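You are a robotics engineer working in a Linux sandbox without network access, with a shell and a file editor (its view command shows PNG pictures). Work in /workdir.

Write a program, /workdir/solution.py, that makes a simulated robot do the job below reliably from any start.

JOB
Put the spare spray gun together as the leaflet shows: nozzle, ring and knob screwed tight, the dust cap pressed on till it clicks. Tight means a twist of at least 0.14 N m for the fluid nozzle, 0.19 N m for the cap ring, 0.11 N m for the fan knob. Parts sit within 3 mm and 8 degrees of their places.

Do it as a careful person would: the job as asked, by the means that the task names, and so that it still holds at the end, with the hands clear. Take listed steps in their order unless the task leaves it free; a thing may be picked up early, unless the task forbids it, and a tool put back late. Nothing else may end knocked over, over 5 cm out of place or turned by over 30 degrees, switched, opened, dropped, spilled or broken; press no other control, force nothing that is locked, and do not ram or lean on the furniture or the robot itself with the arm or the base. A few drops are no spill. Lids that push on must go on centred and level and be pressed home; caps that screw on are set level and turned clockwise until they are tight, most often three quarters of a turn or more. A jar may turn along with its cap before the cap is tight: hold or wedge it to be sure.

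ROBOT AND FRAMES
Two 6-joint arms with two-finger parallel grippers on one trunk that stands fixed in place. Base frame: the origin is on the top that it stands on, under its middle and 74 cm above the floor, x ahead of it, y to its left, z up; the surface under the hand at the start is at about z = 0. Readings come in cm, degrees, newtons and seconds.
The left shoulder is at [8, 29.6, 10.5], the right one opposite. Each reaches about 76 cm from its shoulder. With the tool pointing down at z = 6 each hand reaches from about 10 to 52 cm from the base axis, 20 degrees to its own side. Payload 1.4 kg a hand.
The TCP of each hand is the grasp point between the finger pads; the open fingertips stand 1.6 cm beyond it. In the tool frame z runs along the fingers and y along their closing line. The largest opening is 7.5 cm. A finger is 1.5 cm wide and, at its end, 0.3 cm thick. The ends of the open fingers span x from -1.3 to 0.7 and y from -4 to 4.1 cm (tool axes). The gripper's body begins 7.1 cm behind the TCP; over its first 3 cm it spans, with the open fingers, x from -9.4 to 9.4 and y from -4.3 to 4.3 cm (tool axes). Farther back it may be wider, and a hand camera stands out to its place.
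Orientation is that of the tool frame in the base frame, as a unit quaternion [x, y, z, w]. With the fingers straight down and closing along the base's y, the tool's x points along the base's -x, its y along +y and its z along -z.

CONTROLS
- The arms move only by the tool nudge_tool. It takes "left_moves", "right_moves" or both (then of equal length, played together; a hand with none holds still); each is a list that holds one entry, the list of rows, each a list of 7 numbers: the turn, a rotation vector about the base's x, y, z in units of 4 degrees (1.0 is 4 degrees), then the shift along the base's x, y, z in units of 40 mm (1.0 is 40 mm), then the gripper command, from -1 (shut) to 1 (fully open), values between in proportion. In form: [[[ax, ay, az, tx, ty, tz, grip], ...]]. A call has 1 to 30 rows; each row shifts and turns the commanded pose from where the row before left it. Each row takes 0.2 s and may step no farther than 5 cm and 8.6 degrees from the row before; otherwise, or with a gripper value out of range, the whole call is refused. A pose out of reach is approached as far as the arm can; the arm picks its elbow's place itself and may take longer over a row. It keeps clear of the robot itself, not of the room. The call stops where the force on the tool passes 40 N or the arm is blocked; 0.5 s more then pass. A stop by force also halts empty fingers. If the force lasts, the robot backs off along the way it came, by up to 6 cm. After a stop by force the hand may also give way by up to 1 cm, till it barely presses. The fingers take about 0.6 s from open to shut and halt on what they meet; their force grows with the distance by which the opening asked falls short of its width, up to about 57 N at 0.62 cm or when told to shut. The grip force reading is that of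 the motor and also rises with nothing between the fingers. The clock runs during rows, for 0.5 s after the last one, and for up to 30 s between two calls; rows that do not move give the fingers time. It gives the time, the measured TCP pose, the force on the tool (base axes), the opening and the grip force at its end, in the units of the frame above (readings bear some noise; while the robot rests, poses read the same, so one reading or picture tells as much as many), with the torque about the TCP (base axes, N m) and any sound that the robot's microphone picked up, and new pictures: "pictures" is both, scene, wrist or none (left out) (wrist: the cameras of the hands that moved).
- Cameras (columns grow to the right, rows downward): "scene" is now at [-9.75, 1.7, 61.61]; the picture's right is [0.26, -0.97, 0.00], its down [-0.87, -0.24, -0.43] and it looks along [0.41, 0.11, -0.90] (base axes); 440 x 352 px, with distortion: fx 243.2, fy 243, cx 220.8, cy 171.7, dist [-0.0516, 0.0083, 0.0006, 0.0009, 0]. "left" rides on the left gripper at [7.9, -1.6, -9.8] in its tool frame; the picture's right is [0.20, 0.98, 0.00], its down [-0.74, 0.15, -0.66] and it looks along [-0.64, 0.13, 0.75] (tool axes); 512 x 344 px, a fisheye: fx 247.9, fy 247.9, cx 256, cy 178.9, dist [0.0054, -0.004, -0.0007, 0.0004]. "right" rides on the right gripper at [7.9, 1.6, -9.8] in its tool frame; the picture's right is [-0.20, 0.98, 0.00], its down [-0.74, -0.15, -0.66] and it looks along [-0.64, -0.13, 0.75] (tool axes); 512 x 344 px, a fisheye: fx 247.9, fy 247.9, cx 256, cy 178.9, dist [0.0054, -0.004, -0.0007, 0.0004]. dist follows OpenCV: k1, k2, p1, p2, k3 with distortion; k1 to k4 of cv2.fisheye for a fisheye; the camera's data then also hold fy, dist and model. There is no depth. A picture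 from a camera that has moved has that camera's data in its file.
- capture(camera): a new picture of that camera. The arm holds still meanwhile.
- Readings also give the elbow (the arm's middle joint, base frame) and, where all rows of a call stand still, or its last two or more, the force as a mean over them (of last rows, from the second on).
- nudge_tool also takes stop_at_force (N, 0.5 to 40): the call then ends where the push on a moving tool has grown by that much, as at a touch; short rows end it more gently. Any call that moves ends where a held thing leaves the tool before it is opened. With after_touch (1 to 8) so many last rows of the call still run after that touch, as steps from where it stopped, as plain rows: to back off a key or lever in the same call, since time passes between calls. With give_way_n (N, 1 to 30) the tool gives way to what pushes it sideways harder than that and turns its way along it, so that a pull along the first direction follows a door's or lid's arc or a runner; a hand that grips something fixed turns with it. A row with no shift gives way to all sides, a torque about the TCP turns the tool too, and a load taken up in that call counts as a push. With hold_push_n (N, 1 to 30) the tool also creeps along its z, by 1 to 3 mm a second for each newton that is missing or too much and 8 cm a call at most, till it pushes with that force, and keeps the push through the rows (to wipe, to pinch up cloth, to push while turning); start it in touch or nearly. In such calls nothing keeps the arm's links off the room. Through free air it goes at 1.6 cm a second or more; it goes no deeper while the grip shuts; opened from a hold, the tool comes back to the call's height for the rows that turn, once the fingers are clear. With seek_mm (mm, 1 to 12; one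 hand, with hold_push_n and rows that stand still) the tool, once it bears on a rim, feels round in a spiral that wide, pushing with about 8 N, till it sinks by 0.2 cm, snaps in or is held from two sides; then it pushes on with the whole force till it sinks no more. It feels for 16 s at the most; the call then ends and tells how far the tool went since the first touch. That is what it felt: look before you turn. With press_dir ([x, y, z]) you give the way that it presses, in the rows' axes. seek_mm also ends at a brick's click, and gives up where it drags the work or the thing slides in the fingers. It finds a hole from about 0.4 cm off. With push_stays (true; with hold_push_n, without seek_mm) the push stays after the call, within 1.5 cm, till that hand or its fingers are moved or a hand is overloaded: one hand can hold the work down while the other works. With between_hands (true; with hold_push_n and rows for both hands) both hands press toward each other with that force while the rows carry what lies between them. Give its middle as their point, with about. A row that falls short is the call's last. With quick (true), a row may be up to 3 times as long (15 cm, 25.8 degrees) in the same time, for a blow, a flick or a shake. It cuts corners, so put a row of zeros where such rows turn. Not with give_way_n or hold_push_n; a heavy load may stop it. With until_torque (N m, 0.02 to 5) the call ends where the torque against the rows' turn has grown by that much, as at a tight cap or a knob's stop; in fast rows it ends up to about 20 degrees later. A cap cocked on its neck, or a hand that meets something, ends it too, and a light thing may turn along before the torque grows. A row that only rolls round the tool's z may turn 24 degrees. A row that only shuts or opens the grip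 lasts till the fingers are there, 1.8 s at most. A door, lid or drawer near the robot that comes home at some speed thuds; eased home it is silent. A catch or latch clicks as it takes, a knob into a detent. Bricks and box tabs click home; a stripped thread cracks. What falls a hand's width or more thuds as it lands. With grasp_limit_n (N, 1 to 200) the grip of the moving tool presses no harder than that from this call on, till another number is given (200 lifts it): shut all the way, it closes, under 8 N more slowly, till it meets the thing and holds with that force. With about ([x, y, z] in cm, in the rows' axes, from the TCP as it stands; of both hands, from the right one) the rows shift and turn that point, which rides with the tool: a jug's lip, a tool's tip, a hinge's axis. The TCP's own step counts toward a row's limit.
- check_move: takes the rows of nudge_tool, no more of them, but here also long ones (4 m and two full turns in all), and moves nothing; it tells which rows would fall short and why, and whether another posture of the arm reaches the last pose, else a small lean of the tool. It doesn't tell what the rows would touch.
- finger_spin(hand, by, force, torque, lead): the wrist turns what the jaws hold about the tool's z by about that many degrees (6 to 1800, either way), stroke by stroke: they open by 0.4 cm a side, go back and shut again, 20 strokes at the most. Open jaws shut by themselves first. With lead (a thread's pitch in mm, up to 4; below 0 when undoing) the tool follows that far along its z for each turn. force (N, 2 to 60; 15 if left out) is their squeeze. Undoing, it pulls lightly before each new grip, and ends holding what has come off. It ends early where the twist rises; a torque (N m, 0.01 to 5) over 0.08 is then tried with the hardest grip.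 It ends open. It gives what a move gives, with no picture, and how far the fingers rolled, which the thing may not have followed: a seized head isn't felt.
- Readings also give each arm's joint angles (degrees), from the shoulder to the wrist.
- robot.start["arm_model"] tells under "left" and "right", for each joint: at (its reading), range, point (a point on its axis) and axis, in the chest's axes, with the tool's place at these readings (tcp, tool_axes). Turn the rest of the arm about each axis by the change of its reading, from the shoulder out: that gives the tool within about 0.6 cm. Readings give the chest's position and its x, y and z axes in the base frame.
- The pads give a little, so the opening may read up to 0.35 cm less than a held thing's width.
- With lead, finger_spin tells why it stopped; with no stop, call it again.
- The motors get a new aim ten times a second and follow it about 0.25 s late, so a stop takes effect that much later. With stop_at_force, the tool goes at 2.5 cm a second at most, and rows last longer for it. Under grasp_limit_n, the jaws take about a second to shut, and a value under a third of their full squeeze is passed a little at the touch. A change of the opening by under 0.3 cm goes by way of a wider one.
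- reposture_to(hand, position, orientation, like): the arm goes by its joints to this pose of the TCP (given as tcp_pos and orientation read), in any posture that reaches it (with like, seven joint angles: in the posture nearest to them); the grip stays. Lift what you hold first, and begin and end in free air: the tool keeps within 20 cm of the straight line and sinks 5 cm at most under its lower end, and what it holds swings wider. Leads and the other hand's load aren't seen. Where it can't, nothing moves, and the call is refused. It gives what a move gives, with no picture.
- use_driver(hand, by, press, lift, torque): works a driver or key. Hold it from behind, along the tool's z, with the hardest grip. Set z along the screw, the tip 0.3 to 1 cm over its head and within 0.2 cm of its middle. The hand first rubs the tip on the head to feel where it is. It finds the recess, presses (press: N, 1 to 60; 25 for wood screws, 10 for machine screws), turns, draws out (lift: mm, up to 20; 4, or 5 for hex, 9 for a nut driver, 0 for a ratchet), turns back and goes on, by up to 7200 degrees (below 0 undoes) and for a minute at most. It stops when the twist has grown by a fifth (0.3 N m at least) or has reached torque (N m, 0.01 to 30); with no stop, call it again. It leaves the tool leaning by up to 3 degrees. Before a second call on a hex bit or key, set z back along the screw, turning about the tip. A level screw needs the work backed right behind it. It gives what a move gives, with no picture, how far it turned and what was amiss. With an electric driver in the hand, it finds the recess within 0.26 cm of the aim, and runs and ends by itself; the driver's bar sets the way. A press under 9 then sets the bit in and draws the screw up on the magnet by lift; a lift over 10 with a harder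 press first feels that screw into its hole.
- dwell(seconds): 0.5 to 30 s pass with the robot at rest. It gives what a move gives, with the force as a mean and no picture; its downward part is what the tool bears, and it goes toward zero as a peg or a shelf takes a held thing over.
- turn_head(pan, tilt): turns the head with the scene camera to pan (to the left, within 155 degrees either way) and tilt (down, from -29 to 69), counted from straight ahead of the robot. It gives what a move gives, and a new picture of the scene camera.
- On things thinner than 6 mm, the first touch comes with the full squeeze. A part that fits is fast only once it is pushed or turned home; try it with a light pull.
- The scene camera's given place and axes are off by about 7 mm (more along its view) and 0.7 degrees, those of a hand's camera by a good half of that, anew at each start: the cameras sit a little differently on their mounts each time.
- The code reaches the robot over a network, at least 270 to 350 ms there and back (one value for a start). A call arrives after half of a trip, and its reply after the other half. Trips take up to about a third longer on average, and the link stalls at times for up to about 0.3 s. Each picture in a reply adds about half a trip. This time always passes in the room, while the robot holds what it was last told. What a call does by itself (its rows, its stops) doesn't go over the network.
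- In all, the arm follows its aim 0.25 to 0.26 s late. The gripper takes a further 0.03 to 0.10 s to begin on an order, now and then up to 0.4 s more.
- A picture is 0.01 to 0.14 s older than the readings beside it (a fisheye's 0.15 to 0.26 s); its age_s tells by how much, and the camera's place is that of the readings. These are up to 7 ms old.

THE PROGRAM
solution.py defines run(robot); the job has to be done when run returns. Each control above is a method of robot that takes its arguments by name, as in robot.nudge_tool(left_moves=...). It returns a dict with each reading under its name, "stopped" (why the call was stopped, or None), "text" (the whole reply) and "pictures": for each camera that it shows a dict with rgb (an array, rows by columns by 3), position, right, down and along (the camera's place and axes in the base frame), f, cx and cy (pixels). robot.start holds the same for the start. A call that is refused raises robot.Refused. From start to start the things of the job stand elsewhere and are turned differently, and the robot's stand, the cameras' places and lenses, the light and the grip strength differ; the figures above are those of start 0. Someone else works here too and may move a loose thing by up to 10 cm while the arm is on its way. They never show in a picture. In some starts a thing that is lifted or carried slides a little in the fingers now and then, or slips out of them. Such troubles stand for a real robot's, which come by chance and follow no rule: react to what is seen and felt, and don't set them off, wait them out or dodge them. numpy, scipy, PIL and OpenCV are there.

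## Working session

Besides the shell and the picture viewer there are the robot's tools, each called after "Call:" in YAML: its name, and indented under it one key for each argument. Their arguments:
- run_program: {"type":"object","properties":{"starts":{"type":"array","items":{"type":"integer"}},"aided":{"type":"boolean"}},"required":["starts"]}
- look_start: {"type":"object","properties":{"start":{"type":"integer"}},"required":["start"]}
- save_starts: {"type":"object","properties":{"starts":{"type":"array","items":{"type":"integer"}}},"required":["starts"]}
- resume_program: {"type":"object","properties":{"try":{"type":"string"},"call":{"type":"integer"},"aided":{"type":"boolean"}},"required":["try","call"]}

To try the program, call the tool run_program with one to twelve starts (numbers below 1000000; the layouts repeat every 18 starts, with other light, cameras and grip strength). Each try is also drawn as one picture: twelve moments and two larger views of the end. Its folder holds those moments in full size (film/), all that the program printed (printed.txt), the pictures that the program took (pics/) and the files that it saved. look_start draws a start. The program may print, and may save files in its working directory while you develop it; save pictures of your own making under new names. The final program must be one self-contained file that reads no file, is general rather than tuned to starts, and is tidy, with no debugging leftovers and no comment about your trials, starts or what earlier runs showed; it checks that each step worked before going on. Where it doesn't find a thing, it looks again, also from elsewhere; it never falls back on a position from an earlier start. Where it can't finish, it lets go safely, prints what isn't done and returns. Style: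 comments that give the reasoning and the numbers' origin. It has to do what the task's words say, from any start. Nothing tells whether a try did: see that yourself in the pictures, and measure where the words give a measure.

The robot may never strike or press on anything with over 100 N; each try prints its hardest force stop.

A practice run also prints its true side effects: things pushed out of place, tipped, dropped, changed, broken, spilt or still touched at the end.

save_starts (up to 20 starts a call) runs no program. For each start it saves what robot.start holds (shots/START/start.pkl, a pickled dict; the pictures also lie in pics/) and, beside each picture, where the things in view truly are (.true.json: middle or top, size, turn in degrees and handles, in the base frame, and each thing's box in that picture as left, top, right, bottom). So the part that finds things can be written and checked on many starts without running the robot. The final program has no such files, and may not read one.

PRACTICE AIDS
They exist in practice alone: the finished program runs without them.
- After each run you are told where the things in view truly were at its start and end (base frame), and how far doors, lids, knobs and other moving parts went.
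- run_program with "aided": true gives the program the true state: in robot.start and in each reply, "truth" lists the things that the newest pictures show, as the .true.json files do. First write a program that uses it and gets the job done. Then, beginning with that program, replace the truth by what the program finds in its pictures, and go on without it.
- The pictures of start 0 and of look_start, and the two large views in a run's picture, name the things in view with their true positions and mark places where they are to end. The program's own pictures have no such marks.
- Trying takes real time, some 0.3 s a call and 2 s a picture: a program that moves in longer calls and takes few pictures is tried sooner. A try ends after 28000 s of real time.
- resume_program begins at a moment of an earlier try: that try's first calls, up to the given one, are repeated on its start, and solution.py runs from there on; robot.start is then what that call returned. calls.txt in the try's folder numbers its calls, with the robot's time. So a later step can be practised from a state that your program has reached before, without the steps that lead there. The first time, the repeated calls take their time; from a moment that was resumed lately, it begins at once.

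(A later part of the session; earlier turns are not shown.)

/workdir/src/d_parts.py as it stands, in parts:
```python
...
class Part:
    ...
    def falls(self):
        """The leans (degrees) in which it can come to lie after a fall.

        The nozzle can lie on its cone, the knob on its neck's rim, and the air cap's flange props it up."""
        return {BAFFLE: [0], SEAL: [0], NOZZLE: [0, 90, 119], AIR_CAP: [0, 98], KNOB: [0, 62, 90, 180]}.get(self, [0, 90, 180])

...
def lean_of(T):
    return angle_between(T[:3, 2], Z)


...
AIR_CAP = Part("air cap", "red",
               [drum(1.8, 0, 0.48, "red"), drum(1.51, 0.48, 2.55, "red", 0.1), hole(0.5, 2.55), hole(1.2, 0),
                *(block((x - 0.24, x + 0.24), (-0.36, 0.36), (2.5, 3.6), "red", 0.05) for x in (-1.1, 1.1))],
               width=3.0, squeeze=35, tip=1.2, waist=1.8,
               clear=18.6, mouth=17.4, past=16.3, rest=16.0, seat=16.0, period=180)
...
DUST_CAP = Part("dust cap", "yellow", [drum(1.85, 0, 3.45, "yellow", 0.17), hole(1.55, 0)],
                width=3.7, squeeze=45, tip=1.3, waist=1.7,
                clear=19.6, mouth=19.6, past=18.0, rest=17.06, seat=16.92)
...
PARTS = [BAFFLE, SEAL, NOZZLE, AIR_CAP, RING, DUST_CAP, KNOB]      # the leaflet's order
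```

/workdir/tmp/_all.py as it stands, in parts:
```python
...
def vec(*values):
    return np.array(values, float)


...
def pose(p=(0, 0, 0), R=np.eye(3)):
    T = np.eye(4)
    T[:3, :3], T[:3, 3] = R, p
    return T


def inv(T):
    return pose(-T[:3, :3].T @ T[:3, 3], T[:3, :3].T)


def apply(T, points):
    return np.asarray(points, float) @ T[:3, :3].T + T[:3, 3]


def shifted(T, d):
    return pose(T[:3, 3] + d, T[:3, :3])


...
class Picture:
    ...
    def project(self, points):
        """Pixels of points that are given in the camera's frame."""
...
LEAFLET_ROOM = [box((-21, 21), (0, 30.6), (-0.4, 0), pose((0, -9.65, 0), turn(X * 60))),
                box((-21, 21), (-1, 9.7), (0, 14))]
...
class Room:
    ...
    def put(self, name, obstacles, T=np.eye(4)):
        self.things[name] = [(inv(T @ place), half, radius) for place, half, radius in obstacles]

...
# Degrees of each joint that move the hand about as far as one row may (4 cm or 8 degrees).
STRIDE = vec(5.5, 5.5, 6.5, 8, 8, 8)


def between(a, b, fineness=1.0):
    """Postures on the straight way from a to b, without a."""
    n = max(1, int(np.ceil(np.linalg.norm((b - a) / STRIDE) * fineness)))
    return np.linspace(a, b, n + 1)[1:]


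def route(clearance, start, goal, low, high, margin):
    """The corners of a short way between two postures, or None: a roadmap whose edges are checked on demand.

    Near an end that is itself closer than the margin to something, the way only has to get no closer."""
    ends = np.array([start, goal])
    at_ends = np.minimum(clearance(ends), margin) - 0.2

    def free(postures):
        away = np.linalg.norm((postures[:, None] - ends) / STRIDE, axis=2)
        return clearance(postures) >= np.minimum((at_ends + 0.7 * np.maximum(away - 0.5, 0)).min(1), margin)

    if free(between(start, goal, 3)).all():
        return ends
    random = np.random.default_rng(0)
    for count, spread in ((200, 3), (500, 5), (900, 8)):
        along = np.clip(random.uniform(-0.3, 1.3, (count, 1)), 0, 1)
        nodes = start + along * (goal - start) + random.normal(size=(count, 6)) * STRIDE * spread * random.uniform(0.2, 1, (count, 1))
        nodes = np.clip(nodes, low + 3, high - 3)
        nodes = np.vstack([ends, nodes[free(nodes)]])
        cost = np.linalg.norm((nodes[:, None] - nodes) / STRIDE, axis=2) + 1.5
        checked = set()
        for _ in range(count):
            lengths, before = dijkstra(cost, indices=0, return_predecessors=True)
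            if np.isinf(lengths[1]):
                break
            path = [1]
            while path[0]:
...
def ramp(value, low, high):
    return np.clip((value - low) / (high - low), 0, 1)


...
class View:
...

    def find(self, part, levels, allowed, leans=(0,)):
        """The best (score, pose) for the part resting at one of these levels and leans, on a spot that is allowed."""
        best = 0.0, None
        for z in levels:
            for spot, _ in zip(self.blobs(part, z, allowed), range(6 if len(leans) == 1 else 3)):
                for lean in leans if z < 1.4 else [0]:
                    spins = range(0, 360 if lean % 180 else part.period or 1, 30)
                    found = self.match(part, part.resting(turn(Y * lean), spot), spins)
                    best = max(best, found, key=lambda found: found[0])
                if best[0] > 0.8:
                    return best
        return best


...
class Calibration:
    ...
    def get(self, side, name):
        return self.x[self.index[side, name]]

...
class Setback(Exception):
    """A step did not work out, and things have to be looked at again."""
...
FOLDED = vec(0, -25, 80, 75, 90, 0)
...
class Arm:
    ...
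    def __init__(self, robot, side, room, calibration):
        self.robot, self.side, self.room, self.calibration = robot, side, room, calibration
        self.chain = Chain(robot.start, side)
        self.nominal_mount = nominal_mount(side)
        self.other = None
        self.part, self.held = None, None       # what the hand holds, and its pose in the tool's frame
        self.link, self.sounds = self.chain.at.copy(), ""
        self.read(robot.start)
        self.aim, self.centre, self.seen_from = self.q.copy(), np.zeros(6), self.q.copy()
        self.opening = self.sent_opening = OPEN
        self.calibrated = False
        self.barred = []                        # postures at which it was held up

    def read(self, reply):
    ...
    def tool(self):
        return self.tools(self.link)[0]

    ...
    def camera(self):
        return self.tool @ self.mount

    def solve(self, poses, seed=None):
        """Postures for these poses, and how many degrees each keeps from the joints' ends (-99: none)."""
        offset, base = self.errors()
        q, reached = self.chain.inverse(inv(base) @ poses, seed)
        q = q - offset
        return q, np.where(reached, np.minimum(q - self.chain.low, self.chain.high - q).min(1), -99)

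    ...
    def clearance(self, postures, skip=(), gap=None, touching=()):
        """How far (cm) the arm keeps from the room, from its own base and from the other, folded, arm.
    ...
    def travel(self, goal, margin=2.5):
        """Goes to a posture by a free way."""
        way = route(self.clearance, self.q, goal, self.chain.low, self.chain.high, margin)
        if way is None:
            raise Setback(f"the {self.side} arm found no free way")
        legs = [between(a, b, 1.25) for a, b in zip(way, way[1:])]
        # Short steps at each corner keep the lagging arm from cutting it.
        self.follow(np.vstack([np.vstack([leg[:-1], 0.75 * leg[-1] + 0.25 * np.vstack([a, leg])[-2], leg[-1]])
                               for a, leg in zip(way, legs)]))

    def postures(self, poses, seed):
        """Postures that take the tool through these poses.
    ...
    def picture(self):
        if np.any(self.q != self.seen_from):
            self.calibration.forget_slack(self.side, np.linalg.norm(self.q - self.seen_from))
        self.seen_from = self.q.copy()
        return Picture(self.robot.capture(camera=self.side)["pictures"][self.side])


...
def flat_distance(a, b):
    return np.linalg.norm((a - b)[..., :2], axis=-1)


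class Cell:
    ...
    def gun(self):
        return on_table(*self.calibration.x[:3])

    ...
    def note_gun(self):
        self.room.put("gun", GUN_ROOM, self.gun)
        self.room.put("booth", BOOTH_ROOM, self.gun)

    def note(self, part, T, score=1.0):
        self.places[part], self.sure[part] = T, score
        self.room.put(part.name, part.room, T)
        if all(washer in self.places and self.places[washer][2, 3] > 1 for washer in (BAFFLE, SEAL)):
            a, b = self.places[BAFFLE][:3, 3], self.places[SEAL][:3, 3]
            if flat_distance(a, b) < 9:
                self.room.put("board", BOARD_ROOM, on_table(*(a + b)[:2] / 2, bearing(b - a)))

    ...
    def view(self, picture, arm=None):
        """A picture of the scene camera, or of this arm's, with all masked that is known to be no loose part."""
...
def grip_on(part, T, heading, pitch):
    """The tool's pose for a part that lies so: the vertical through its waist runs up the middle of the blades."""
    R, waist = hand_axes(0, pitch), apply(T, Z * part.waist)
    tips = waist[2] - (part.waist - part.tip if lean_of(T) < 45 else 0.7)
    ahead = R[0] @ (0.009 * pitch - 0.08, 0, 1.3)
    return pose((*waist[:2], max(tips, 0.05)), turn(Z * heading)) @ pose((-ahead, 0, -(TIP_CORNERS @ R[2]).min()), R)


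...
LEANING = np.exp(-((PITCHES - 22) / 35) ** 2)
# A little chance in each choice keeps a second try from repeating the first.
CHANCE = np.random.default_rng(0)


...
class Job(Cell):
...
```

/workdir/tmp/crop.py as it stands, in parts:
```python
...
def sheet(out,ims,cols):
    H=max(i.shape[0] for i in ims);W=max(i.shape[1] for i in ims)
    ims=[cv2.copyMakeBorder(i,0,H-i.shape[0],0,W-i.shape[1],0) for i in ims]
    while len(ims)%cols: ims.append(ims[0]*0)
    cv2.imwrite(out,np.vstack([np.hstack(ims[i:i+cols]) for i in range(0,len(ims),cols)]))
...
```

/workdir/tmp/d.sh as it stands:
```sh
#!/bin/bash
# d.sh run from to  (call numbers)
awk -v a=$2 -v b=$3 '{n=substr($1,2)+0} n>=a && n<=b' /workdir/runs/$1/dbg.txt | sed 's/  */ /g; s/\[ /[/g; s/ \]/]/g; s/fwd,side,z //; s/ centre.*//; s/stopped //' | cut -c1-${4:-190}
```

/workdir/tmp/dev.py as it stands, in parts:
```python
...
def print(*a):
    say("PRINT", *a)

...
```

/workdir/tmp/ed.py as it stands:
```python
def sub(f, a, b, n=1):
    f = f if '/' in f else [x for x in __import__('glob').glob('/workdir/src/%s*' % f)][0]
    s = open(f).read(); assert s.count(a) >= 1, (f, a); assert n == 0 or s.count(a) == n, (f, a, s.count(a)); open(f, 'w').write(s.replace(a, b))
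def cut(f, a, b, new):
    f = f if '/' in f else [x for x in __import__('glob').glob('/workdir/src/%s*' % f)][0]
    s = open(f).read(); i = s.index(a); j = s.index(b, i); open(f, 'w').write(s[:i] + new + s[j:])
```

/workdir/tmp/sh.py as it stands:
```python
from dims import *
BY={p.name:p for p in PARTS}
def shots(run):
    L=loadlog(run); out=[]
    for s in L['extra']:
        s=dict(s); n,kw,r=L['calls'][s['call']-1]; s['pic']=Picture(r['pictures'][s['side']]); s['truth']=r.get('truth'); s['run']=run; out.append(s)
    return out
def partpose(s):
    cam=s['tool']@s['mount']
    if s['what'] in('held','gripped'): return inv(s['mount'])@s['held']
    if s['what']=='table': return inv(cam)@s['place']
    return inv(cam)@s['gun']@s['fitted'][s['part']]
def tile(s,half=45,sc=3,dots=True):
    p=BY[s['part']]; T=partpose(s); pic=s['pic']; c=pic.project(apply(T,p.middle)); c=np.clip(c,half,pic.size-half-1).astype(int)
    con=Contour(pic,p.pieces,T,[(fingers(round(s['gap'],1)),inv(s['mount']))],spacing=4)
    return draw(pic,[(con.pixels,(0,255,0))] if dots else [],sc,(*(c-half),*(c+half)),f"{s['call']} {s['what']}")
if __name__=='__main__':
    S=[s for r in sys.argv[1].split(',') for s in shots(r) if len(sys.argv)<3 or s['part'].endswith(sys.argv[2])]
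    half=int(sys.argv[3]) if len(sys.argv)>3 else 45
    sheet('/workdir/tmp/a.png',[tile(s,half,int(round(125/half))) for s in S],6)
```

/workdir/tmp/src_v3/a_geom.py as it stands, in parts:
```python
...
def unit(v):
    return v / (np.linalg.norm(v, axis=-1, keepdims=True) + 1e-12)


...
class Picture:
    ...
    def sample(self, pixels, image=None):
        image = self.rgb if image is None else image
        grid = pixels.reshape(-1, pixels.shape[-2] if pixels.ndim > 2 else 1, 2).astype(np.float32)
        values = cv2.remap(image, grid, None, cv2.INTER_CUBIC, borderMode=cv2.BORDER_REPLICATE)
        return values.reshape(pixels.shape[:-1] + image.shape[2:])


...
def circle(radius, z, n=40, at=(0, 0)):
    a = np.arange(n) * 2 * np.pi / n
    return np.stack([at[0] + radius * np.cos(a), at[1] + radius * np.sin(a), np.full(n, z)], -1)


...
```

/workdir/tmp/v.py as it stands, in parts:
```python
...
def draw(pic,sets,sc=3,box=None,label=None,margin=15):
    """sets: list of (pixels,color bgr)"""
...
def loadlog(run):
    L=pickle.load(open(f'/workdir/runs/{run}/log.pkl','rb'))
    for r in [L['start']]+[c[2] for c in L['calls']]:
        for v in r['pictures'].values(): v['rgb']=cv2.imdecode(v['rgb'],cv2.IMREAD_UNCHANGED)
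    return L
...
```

```bash
cd /workdir/tmp; for s in 0 2 3 4 6 8 9 11 14 15; do echo "== $s"; grep -h "found\|PRINT\|\] TRUE" ../runs/020_start$s/dbg.txt | grep -v "slipped" | sed 's/  */ /g; s/foot [-0-9.]* //g; s/yaw [-0-9.]*//g; s/TRUE//g' | awk '/found/{f=$0;next} /PRINT/{print;next} {print f, "|", $3,$4, $NF; f=""}' | cut -c1-130; done
```

```text
== 0
[77 192s] found [20.25 6.84 0.75] lean 119  0.85  [19.3, 6.9, 0.8]  tilt 119 | fluid nozzle 119
[99 232s] found [23.89 -5.17 1.2 ] lean 62  0.87  [22.8, -5.0, 1.2]  tilt 90 | fan knob 90
[124 284s] found [10.37 12.06 1.39] lean 98  0.85  [9.4, 12.0, 1.6]  tilt 98 | air cap 98
[145 329s] found [19.65 3.79 1.51] lean 0  0.8  [18.5, 3.9, 1.7]  tilt 180 | dust cap 180
[172 383s] found [ 27.97 -26.1 1.4 ] lean 0  0.9  [27.1, -25.7, 1.4]  tilt 0 | cap ring 0
== 2
[39 89s] found [45.18 22. 0.97] lean 90  0.83  [43.5, 22.9, 1.0]  tilt 90 | fluid nozzle 90
[47 109s] PRINT the fan knob is not where it was seen
[77 185s] found [39.55 13.3 1.19] lean 90  0.9  [38.0, 14.0, 1.1]  tilt 0 | fan knob 0
[105 240s] found [12.31 18.51 1.39] lean 98  0.75  [10.9, 18.3, 1.6]  tilt 98 | air cap 98
[125 280s] found [ 19.27 -28.79 1.88] lean 0  0.88  [19.3, -28.4, 1.7]  tilt 180 | dust cap 180
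[144 320s] found [ 26.41 -34.64 1.24] lean 180  0.81  [26.5, -33.7, 1.4]  tilt 180 | cap ring 180
== 3
[34 74s] found [21.38 11.82 0.96] lean 90  0.65  [20.6, 11.5, 1.0]  tilt 90 | fluid nozzle 90
[77 195s] found [ 35.86 -28.8 1.21] lean 90  0.29  [41.8, -4.7, 1.1]  tilt 180 | fan knob 180
[104 259s] found [23.57 5.33 1.61] lean 0  0.9  [23.9, 4.7, 1.8]  tilt 0 | air cap 0
[133 327s] found [ 36.67 -26.05 1.64] lean 180  0.84  [36.1, -26.5, 1.7]  tilt 180 | dust cap 180
[159 394s] found [ 45.81 -27.75 1.46] lean 0  0.79  [45.3, -28.4, 1.4]  tilt 0 | cap ring 0
== 4
[76 218s] PRINT the fluid nozzle was not found | fluid nozzle 59
[84 241s] PRINT the fan knob is not where it was seen
[106 282s] found [ 41.31 -13.17 1.13] lean 62  0.87  [40.6, -13.6, 1.1]  tilt 62 | fan knob 62
[133 345s] found [18.71 9.76 1.61] lean 101  0.81  [18.3, 9.5, 1.6]  tilt 98 | air cap 98
[159 408s] found [23.97 11.56 1.9 ] lean 0  0.9  [24.0, 11.0, 1.7]  tilt 180 | dust cap 180
[184 469s] found [ 23.88 -24.93 1.4 ] lean 180  0.87  [22.5, -25.0, 1.4]  tilt 180 | cap ring 180
== 6
[50 120s] found [14.98 43.33 1.11] lean 0  0.83  [13.8, 43.4, 1.1]  tilt 0 | fluid nozzle 0
[77 182s] found [39.55 15.98 1.04] lean 180  0.84  [39.3, 17.8, 1.1]  tilt 180 | fan knob 180
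[103 240s] found [27.12 4. 1.7 ] lean 0  0.88  [26.6, 4.5, 1.8]  tilt 0 | air cap 0
[168 400s] found [21.86 18.83 1.3 ] lean 0  0.89  [21.1, 19.1, 1.4]  tilt 0 | cap ring 0
== 8
[34 77s] found [13.56 24.9 0.77] lean 119  0.72  [14.7, 25.0, 0.9]  tilt 123 | fluid nozzle 123
[55 120s] found [12.42 1.17 1.07] lean 180  0.9  [13.4, 1.6, 1.1]  tilt 180 | fan knob 180
[86 275s] found [9.4 7.6 1.86] lean 0  0.88  [10.5, 8.0, 1.7]  tilt 180 | dust cap 180
[126 386s] found [ 41.57 -21.4 1.21] lean 180  0.87  [42.0, -21.3, 1.4]  tilt 180 | cap ring 180
== 9
[34 75s] found [26.02 36.4 0.75] lean 119  0.7  [25.0, 35.9, 0.8]  tilt 118 | fluid nozzle 118
[69 165s] found [ 33.28 -22.04 1.15] lean 90  0.88  [32.8, -21.8, 1.2]  tilt 90 | fan knob 90
[97 227s] found [32.33 -7.61 1.67] lean 0  0.9  [31.7, -7.6, 1.8]  tilt 0 | air cap 0
[124 283s] found [16.92 15.35 1.76] lean 0  0.89  [16.1, 15.1, 1.7]  tilt 0 | dust cap 0
[148 347s] found [ 20.85 -21.39 1.51] lean 0  0.89  [20.4, -21.0, 1.4]  tilt 0 | cap ring 0
== 11
[34 76s] found [10.58 -0.3 0.82] lean 119  0.7  [10.0, 0.0, 1.0]  tilt 90 | fluid nozzle 90
[64 221s] found [ 22.43 -16.67 1.57] lean 98  0.56  [21.8, -16.7, 1.5]  tilt 133 | air cap 133
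[117 341s] found [ 46.33 -15.72 1.92] lean 90  0.81  [46.3, -15.6, 1.7]  tilt 180 | dust cap 180
[141 395s] found [ 30.94 -16.97 1.18] lean 0  0.86  [30.8, -17.2, 1.4]  tilt 0 | cap ring 0
== 14
[38 101s] found [17.05 1.61 0.8 ] lean 119  0.48  [17.6, 1.8, 1.1]  tilt 0 | fluid nozzle 0
[60 152s] found [32.79 31.94 1.06] lean 90  0.89  [32.3, 31.7, 1.2]  tilt 90 | fan knob 90
[96 240s] found [ 26.87 -28.55 1.73] lean 0  0.89  [27.1, -28.1, 1.8]  tilt 0 | air cap 0
[121 294s] found [28.25 -6.17 1.93] lean 90  0.85  [28.2, -5.7, 1.9]  tilt 90 | dust cap 90
[149 357s] found [14.58 12.88 1.31] lean 0  0.8  [14.1, 13.0, 1.4]  tilt 0 | cap ring 0
== 15
[31 70s] found [48.89 29.67 0.8 ] lean 119  0.76  [47.4, 29.7, 0.8]  tilt 119 | fluid nozzle 119
[69 158s] found [ 16.15 -10.33 1.13] lean 90  0.77  [15.0, -10.1, 1.2]  tilt 90 | fan knob 90
[95 214s] found [45.35 -9.98 1.54] lean 98  0.82  [44.0, -9.7, 1.6]  tilt 98 | air cap 98
[125 293s] found [ 34.63 -11.19 1.72] lean 0  0.89  [33.5, -10.8, 1.7]  tilt 0 | dust cap 0
[152 351s] found [ 24.29 -30.41 1.46] lean 0  0.85  [23.4, -30.1, 1.4]  tilt 0 | cap ring 0
```

```bash
cd /workdir/tmp && ./d.sh 020_start8 56 80 150 | head -20; echo; ./d.sh 020_start11 36 50 150 | head -20; echo;  ./d.sh 020_start6 104 150 150 | head -20
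```

```text
[60 144s] TRUE fan knob TRUE [13.4, 1.6, 1.1] foot 0.0 yaw 99.0 tilt 180
[60 144s] plan air cap 0.8 left heading -107 pitch 30 [37.24 6.68 1.74] foot -0.06 lean 0 yaw -3
[60 144s] take air cap
[60 144s] PRINT the left arm found no free way
[61 163s] plan air cap 0.81 left heading -117 pitch 30 [37.24 6.68 1.74] foot -0.06 lean 0 yaw -3
[61 163s] take air cap
[61 163s] PRINT the left arm found no free way
[62 181s] plan air cap 0.82 left heading -117 pitch 30 [37.24 6.68 1.74] foot -0.06 lean 0 yaw -3
[62 181s] take air cap
[62 181s] PRINT the left arm found no free way
[63 199s] plan air cap 0.81 left heading -112 pitch 30 [37.24 6.68 1.74] foot -0.06 lean 0 yaw -3
[63 199s] take air cap
[63 199s] PRINT the left arm found no free way
[64 216s] plan dust cap 0.8 left heading -127 pitch 30 [10.54 -4.14 1.73] foot 0.01 lean 0 yaw -0
[64 216s] take dust cap
[67 241s] look 0.99 [10.4 -4.26 1.82] foot 0.10 lean 0 yaw -0 TRUE [11.5, -3.8, 1.7] foot 0.0 yaw 8.0 tilt 0
[69 243s] look 1.00 [10.43 -4.23 1.84] foot 0.11 lean 0 yaw -0 TRUE [11.5, -3.8, 1.7] foot 0.0 yaw 8.0 tilt 0
[71 245s] look 0.73 [10.53 -4.14 1.87] foot 0.15 lean 0 yaw 0 TRUE [11.5, -3.8, 1.7] foot 0.0 yaw 8.0 tilt 0
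[75 252s] shut 3.54 45 F [1.1 -1.8 1.]
[78 255s] load True change [-0.03 -0.06 0.07 -0.35 0.24 -0.] 3.54 TRUE [11.5, -3.7, 6.3] foot 4.6 yaw 8.0 tilt 1

[39 99s] TRUE fluid nozzle TRUE [10.0, 0.0, 1.0] foot -0.5 yaw 66.0 tilt 90
[39 99s] plan fan knob 0.19 right heading -7 pitch 5 [16.28 -23.31 1.05] foot -0.06 lean 0 yaw 0
[39 99s] PRINT the left arm found no free way
[40 119s] plan fan knob 0.19 right heading -7 pitch 5 [16.28 -23.31 1.05] foot -0.06 lean 0 yaw 0
[40 119s] PRINT the left arm found no free way
[41 137s] plan fan knob 0.19 right heading -7 pitch 5 [16.28 -23.31 1.05] foot -0.06 lean 0 yaw 0
[41 137s] PRINT the left arm found no free way
[42 156s] plan fan knob 0.2 right heading -7 pitch 5 [16.28 -23.31 1.05] foot -0.06 lean 0 yaw 0
[42 156s] PRINT the left arm found no free way
[43 174s] plan air cap 0.8 left heading -35 pitch 30 [14.63 6.71 1.68] foot -0.12 lean 0 yaw 102
[43 174s] take air cap
[46 188s] look 0.98 [14.71 6.67 1.77] foot -0.03 lean 0 yaw 104 TRUE [14.7, 7.0, 1.8] foot 0.0 yaw -77.0 tilt 0
[48 190s] look 0.96 [14.66 6.68 1.8] foot -0.00 lean 0 yaw 104 TRUE [14.7, 7.0, 1.8] foot 0.0 yaw -77.0 tilt 0
[50 192s] look 0.88 [14.7 6.69 1.83] foot 0.03 lean 0 yaw 104 TRUE [14.7, 7.0, 1.8] foot 0.0 yaw -77.0 tilt 0

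[109 267s] TRUE air cap TRUE [31.3, -3.1, 1.8] foot 0.0 yaw -131.0 tilt 0
[109 267s] plan dust cap 0.99 left heading -77 pitch 25 [14.53 -7.8 1.68] foot -0.05 lean 0 yaw -0
[109 267s] take dust cap
[111 273s] look 1.00 [13.58 -7.5 1.96] foot 0.23 lean 0 yaw -0 TRUE [13.5, -7.0, 1.7] foot 0.0 yaw 29.0 tilt 0
[113 275s] look 0.99 [13.65 -7.52 1.95] foot 0.22 lean 1 yaw -0 TRUE [13.5, -7.0, 1.7] foot 0.0 yaw 29.0 tilt 0
[115 277s] look 0.92 [13.69 -7.52 1.92] foot 0.19 lean 0 yaw -0 TRUE [13.5, -7.0, 1.7] foot 0.0 yaw 29.0 tilt 0
[119 283s] shut 3.53 45 F [-0.8 1.6 2.]
[122 286s] load True change [0.02 0.02 0.02 -0.17 -0.07 -0.] 3.53 TRUE [13.8, -7.1, 6.3] foot 4.5 yaw 29.0 tilt 0
[126 295s] DROPPED dust cap 7 20 275 [18.31 -6.1 7.23]
[126 295s] PRINT the dust cap slipped out of the fingers
[128 298s] search dust cap
[130 302s] found [7.92 -2.33 1.89] foot 0.16 lean 0 yaw 0 0.9 TRUE [7.7, -2.0, 1.7] foot 0.0 yaw 57.0 tilt 180
[132 310s] PRINT the left arm found no free way
[132 310s] plan cap ring 0.86 left heading -60 pitch 30 [25.37 28.16 1.28] foot -0.13 lean 0 yaw -0
[132 310s] take cap ring
[134 336s] look 0.98 [25.33 28.17 1.43] foot 0.02 lean 0 yaw 0 TRUE [24.1, 28.6, 1.4] foot 0.0 yaw -65.0 tilt 0
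[136 339s] look 0.99 [25.33 28.16 1.49] foot 0.08 lean 0 yaw 0 TRUE [24.1, 28.6, 1.4] foot 0.0 yaw -65.0 tilt 0
[138 341s] look 0.92 [25.31 28.21 1.53] foot 0.12 lean 0 yaw 0 TRUE [24.1, 28.6, 1.4] foot 0.0 yaw -65.0 tilt 0
[139 344s] shut 4.68 30 F [0.1 0.9 -0.1]
[142 347s] load True change [-0.09 0.23 -1.12 -2.29 -2.36 0.07] 4.65 TRUE [24.2, 28.6, 4.8] foot 3.3 yaw -68.0 tilt 2
```

```bash
cd /workdir/tmp && cat > fal.py <<'EOF'
from sh import *
def cases():
    out=[]
    for s in (0,2,3,4,6,8,9,11,14,15):
        S=[x for x in shots(f'020_start{s}') if x['what']=='fallen']
        for p in PARTS:
            V=[x for x in S if x['part']==p.name]
            if V: out.append((s,p,V))
    return out
if __name__=='__main__':
    C=cases(); pickle.dump([(s,p.name,[{k:v for k,v in x.items() if k not in('pic',)}|dict(raw=loadlog_cache[x['run']]['calls'][x['call']-1][2]['pictures'][x['side']]) for x in V]) for s,p,V in C],open('fallen.pkl','wb')) if 0 else 0
    tiles=[]
    for s,p,V in C:
        if not p.name.endswith(tuple(sys.argv[1:])): continue
        for x in (V+V[-1:]*2)[:3]:
            cam=x['tool']@x['mount']; c=x['pic'].project(apply(inv(cam),vec(*x['true']['centre'])+(0.8,0,0))); c=np.clip(c,55,x['pic'].size-56).astype(int)
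            tiles.append(draw(x['pic'],[],1.5,(*(c-55),*(c+55)),f"{s} t{x['true']['tilt']}"))
    sheet('a.png',tiles,9)
EOF
python fal.py nozzle "dust cap"
```

```text
(no output)
```

View /workdir/tmp/a.png

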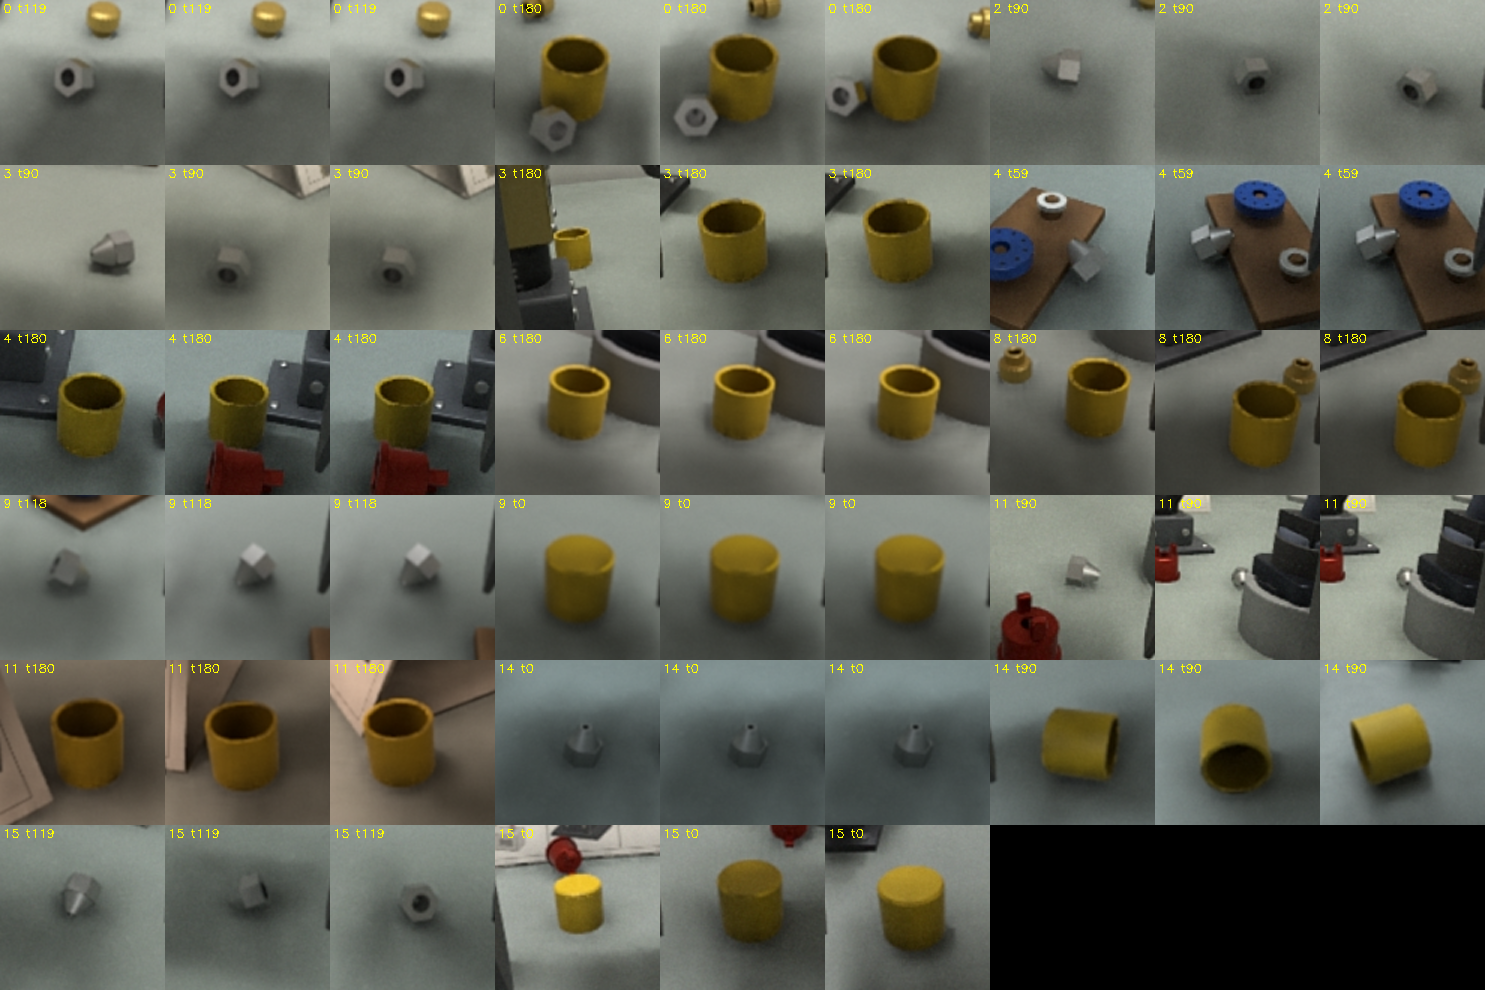

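```bash
cd /workdir/tmp && cat > k7.py <<'EOF'
from sh import *
import time
class R: pass
def setup(s,x):
    r=R(); r.start=loadlog(x['run'])['start']; job=Job(r); job.calibration.x=x['x'].copy(); job.leaflet=x['leaflet']; job.note_gun(); job.room.put('leaflet',LEAFLET_ROOM,job.leaflet)
    L=loadlog(x['run']); tr={}
    for rep in [L['start']]+[c[2] for c in L['calls'][:x['call']]]:
        t=rep.get('truth') or []
        for y in (t['things'] if isinstance(t,dict) else t): tr[y['name']]=y
    for p in PARTS:
        if p.name in tr: job.note(p,pose(vec(*tr[p.name]['centre'])-p.middle))
    arm=job.arms[x['side']=='right']; arm.q=arm.link=x['q']; return job,arm
if __name__=='__main__':
  for s,call,goal in ((8,60,None),(11,39,FOLDED),(6,132,FOLDED)):
    x=[x for x in shots(f'020_start{s}') if x['what']=='fallen' and x['call']<=call][-1]
    job,arm=setup(s,x)
    if goal is None: goal=arm.postures([shifted(grip_on(AIR_CAP,job.places[AIR_CAP],-107,30),5.5*Z)],None)[0]
    print(s,arm.q,arm.tool[:3,3],arm.clearance(np.array([arm.q,goal])),job.gun[:3,3])
    print('  line',arm.clearance(between(arm.q,goal,1)).round(1))
    up=arm.solve(np.array([shifted(arm.tool,l*Z) for l in range(0,24,3)]),arm.q); print('  up',arm.clearance(up[0]).round(1),up[1].round(0))
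    for n in job.room.things: print('   ',n,arm.clearance(arm.q,[m for m in [*job.room.things,'table'] if m!=n]).round(1),end='')
    print()
    for m in (2.5,1.5):
        t=time.time(); w=route(arm.clearance,arm.q,goal,arm.chain.low,arm.chain.high,m); print('  ',m,None if w is None else len(w),round(time.time()-t,1))
EOF
python k7.py | cut -c1-260
```

```text
8 [134.69  -7.53 119.55  67.7  104.51 110.59] [-10.49  12.98   7.5 ] [3.08 3.49] [24.55  3.62  0.  ]
  line [ 1.7  0.  -1.7 -3.4 -5.2 -5.3 -5.6 -6.  -5.8 -5.2 -4.3 -4.1 -3.9 -3.4 -1.9 -0.3  1.4  2.7  2.3  0.6 -1.  -2.2 -2.6 -2.7 -1.4 -1.2 -2.8 -2.4 -1.4  0.2  2.   3.5]
  up [ 3.1  2.8  0.7 -1.  -1.  -1.  -1.  -1. ] [  7.   7.   7.  -0.  -7. -14. -22. -31.]
    stand [3.1]    gun [10.3]    booth [10.3]    leaflet [10.3]    air baffle [10.3]    nozzle seal [10.3]    board [10.3]    fluid nozzle [10.3]    air cap [10.3]    cap ring [10.3]    dust cap [10.3]    fan knob [10.3]
   2.5 None 14.1
   1.5 None 14.7
11 [140.19  -5.21 119.2   69.17 104.97 106.7 ] [-12.34  14.41   7.59] [5.32 9.48] [25.45  3.64  0.  ]
  line [ 3.5  1.4 -0.8 -2.9 -4.7 -5.8 -5.6 -4.2 -3.7 -2.4 -0.6 -0.5  0.2  1.4  2.8  4.4  6.2  7.6  7.3  7.6  8.6  9.9  9.8  9.8  9.7  9.7  9.6  9.6  9.5  9.5]
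  up [5.3 3.8 2.  1.  1.  1.  1.  1. ] [ 11.  11.   5.  -2.  -9. -16. -24. -33.]
    stand [5.3]    gun [10.7]    booth [10.7]    leaflet [10.7]    air baffle [10.7]    nozzle seal [10.7]    board [10.7]    fluid nozzle [10.7]    air cap [10.7]    cap ring [10.7]    dust cap [10.7]    fan knob [10.7]
   2.5 None 15.4
   1.5 4 10.3
6 [ 67.5    8.44 106.4   68.01  75.16 -89.49] [16.53  1.79  7.25] [3.05 9.48] [31.44 18.28  0.  ]
  line [3.2 3.8 2.7 2.1 2.8 4.2 4.8 5.9 5.7 5.4 5.6 5.9 6.8 8.3 9.9 9.9 9.7 9.6 9.5]
  up [3.  5.3 6.  6.  6.7 6.9 6.9 5.6] [ 20.  13.   6.  -1.  -8. -16. -25. -39.]
    stand [6.]    gun [3.]    booth [16.4]    leaflet [16.4]    air baffle [16.4]    nozzle seal [16.4]    board [16.4]    fluid nozzle [16.4]    air cap [11.4]    cap ring [16.4]    dust cap [7.9]    fan knob [16.4]
   2.5 3 0.1
   1.5 2 0.0
```

```bash
cd /workdir && python - <<'EOF'
import sys; sys.path.insert(0,'/workdir/tmp')
from ed import *
# routes
sub('f_', '''def route(clearance, start, goal, low, high, margin):
    """The corners of a short way between two postures, or None: a roadmap whose edges are checked on demand.

    Near an end''', '''def route(clearance, start, goal, known, low, high, margin):
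    """The corners of a short way between two postures, or None: a roadmap whose edges are checked on demand.

    Its nodes are random ones and the known ones; by these a hand can always leave the way it came.
    Near an end''')
sub('f_', '''    random = np.random.default_rng(0)
    for count, spread in ((200, 3), (500, 5), (900, 8)):
        along = np.clip(random.uniform(-0.3, 1.3, (count, 1)), 0, 1)
        nodes = start + along * (goal - start) + random.normal(size=(count, 6)) * STRIDE * spread * random.uniform(0.2, 1, (count, 1))
        nodes = np.clip(nodes, low + 3, high - 3)
''', '''    for count, spread in ((200, 3), (500, 5), (900, 8)):
        along = np.clip(CHANCE.uniform(-0.3, 1.3, (count, 1)), 0, 1)
        aside = CHANCE.normal(size=(count, 6)) * STRIDE * spread * CHANCE.uniform(0.2, 1, (count, 1))
        nodes = np.vstack([known, np.clip(start + along * (goal - start) + aside, low + 3, high - 3)])
''')
sub('f_', '''STRIDE = vec(5.5, 5.5, 6.5, 8, 8, 8)
''', '''STRIDE = vec(5.5, 5.5, 6.5, 8, 8, 8)
# A little chance in each choice keeps a second try from repeating the first.
CHANCE = np.random.default_rng(0)
''')
sub('j_', '''# A little chance in each choice keeps a second try from repeating the first.
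CHANCE = np.random.default_rng(0)
''', '')
sub('h_', '''        self.barred = []                        # postures at which it was held up
''', '''        self.trail, self.barred = [FOLDED], []  # the corners of its ways so far, and postures at which it was held up
''')
cut('h_', '''        """Goes to a posture by a free way."""''', '''        legs = [''', '''        """Goes to a posture by a free way, if need be with less than the margin (cm)."""
        for margin in (margin, 1.2):
            way = route(self.clearance, self.q, goal, self.trail[-40:], self.chain.low, self.chain.high, margin)
            if way is not None:
                break
        else:
            raise Setback(f"the {self.side} arm found no free way")
        self.trail.extend(way[1:])
''')

# judging a fallen part
sub('g_', '''    def find(self, part, levels''', '''    def shows_mouth(self, part, T):
        """From 1 to -1: whether the end that faces the camera is darker in its middle than at its rim, or not."""
        eye = unit(apply(inv(T), self.camera[:3, 3]) - part.middle)
        end = part.height * (eye[2] > 0)
        middle, rim = (self.picture.sample(self.picture.project(apply(inv(self.camera) @ T, circle(r, end, 24))), self.level)
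                       for r in (0.4 * part.radius, 0.92 * part.radius))
        return ramp(abs(eye[2]), 0.2, 0.4) * (2 * ramp(np.median(middle) / np.median(rim), 0.95, 0.65) - 1), eye[2] < 0

    def find(self, part, levels''')
EOF
sed -n 95,216p src/a_geom.py | grep -n "def sample" -A12; cat > tmp/k8.py <<'EOF'
from k7 import *
from fal import cases
def views_of(s,V):
    job,arm=setup(s,V[0]); out=[]
    for x in V:
        job.calibration.x=x['x'].copy(); arm.q=arm.link=x['q']; arm.gap=x['gap']; arm.other.q=FOLDED
        out.append(job.view(x['pic'],arm))
    return job,out
if __name__=='__main__':
  for s,p,V in cases():
    if p is not DUST_CAP: continue
    job,views=views_of(s,V); spot=vec(*V[0]['true']['centre']); row=[]
    for v in views:
        sc,T=v.find(p,[0],lambda spots: flat_distance(spots,spot)<4,p.falls())
        if T is None: continue
        eye = unit(apply(inv(T), v.camera[:3, 3]) - p.middle); end = p.height * (eye[2] > 0)
        m,r=(np.median(v.picture.sample(v.picture.project(apply(inv(v.camera) @ T, circle(r, end, 24))), v.level)) for r in (0.4 * p.radius, 0.92 * p.radius))
        row.append(f"{sc:.2f} lean {lean_of(T):.0f} cos {eye[2]:.2f} ratio {m/r:.2f}")
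    print(s,V[0]['true']['tilt'],row)
EOF
cd tmp; python k8.py
```

```text
26:    def sample(self, pixels, image=None):
27-        image = self.rgb if image is None else image
28-        grid = pixels.reshape(-1, pixels.shape[-2] if pixels.ndim > 2 else 1, 2).astype(np.float32)
29-        values = cv2.remap(image, grid, None, cv2.INTER_CUBIC, borderMode=cv2.BORDER_REPLICATE)
30-        return values.reshape(pixels.shape[:-1] + image.shape[2:])
31-
32-
33-# ---------------------------------------------------------------- shapes
34-
35-class Solid:
36-    """A convex piece of one material. Its outline is traced unless it only hides things."""
37-
38-    def __init__(self, points, material, traced=True):
0 180 ['0.88 lean 180 cos -0.64 ratio 0.36', '0.91 lean 0 cos 0.64 ratio 0.43', '0.79 lean 0 cos 0.63 ratio 0.43']
3 180 ['0.94 lean 0 cos 0.61 ratio 0.30']
4 180 ['0.92 lean 0 cos 0.63 ratio 0.33', '0.69 lean 180 cos -0.57 ratio 0.37']
6 180 ['0.98 lean 180 cos -0.55 ratio 0.28']
8 180 ['0.98 lean 179 cos -0.61 ratio 0.30', '0.96 lean 180 cos -0.65 ratio 0.46']
9 0 ['0.97 lean 0 cos 0.63 ratio 0.91']
11 180 ['0.92 lean 179 cos -0.65 ratio 0.36', '0.92 lean 180 cos -0.64 ratio 0.33', '0.96 lean 179 cos -0.64 ratio 0.30']
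14 90 ['0.96 lean 90 cos -0.24 ratio 0.43', '0.90 lean 91 cos -0.78 ratio 0.37', '0.91 lean 90 cos 0.22 ratio 0.56']
15 0 ['0.97 lean 0 cos 0.47 ratio 1.04', '0.96 lean 0 cos 0.62 ratio 0.87', '0.99 lean 0 cos 0.64 ratio 1.02']
```

```bash
cd /workdir; ls; wc -l src/*.py; cat build.sh; ls tmp | head -100
```

```text
__pycache__
build.sh
pics
runs
shots
solution.py
src
start0
tmp
   216 src/a_geom.py
   165 src/b_fit.py
   100 src/c_shapes.py
   103 src/d_parts.py
   101 src/e_kin.py
    74 src/f_room.py
   244 src/g_find.py
   313 src/h_arm.py
   348 src/i_cell.py
   103 src/j_plan.py
   454 src/k_job.py
  2221 total
#!/bin/bash
# usage: build.sh [extra files]
cd /workdir; cat src/[a-y]_*.py "$@" > solution.py; python -m py_compile solution.py && wc -l solution.py
_all.py
a.png
arm0.py
b.png
ba.py
base.py
c1.py
cam.py
crop.py
d.sh
dev.py
dims.py
dry.py
dry2.py
dry3.py
dry_0.txt
dry_1.txt
dry_10.txt
dry_11.txt
dry_12.txt
dry_13.txt
dry_14.txt
dry_15.txt
dry_16.txt
dry_17.txt
dry_2.txt
dry_3.txt
dry_4.txt
dry_5.txt
dry_6.txt
dry_7.txt
dry_8.txt
dry_9.txt
dryall.sh
ed.py
expA.py
expB.py
expC.py
f1.py
f2.py
f3.py
f4.py
f5.py
fal.py
g1.pkl
gp.pkl
guard.pkl
i1.py
i2.py
i3.py
i4.py
j1.py
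j2.py
j3.py
j4.py
k1.pkl
k1.py
k10.py
k2.pkl
k2.py
k3.py
k4.py
k5.py
k6.py
k7.py
k8.py
k9.py
k_0_left.png
k_0_right.png
k_10_left.png
k_10_right.png
k_17_left.png
k_17_right.png
k_2_left.png
k_2_right.png
k_7_left.png
k_7_right.png
k_9_left.png
k_9_right.png
kin.py
leaf.txt
logged.py
m0.png
m1.png
mo.py
mont.py
o.txt
o1.txt
o2.txt
p1.py
p2.py
p3.py
p4.py
p5.py
r1.py
r2.py
r3.py
s1.py
s2.py
series.pkl
```

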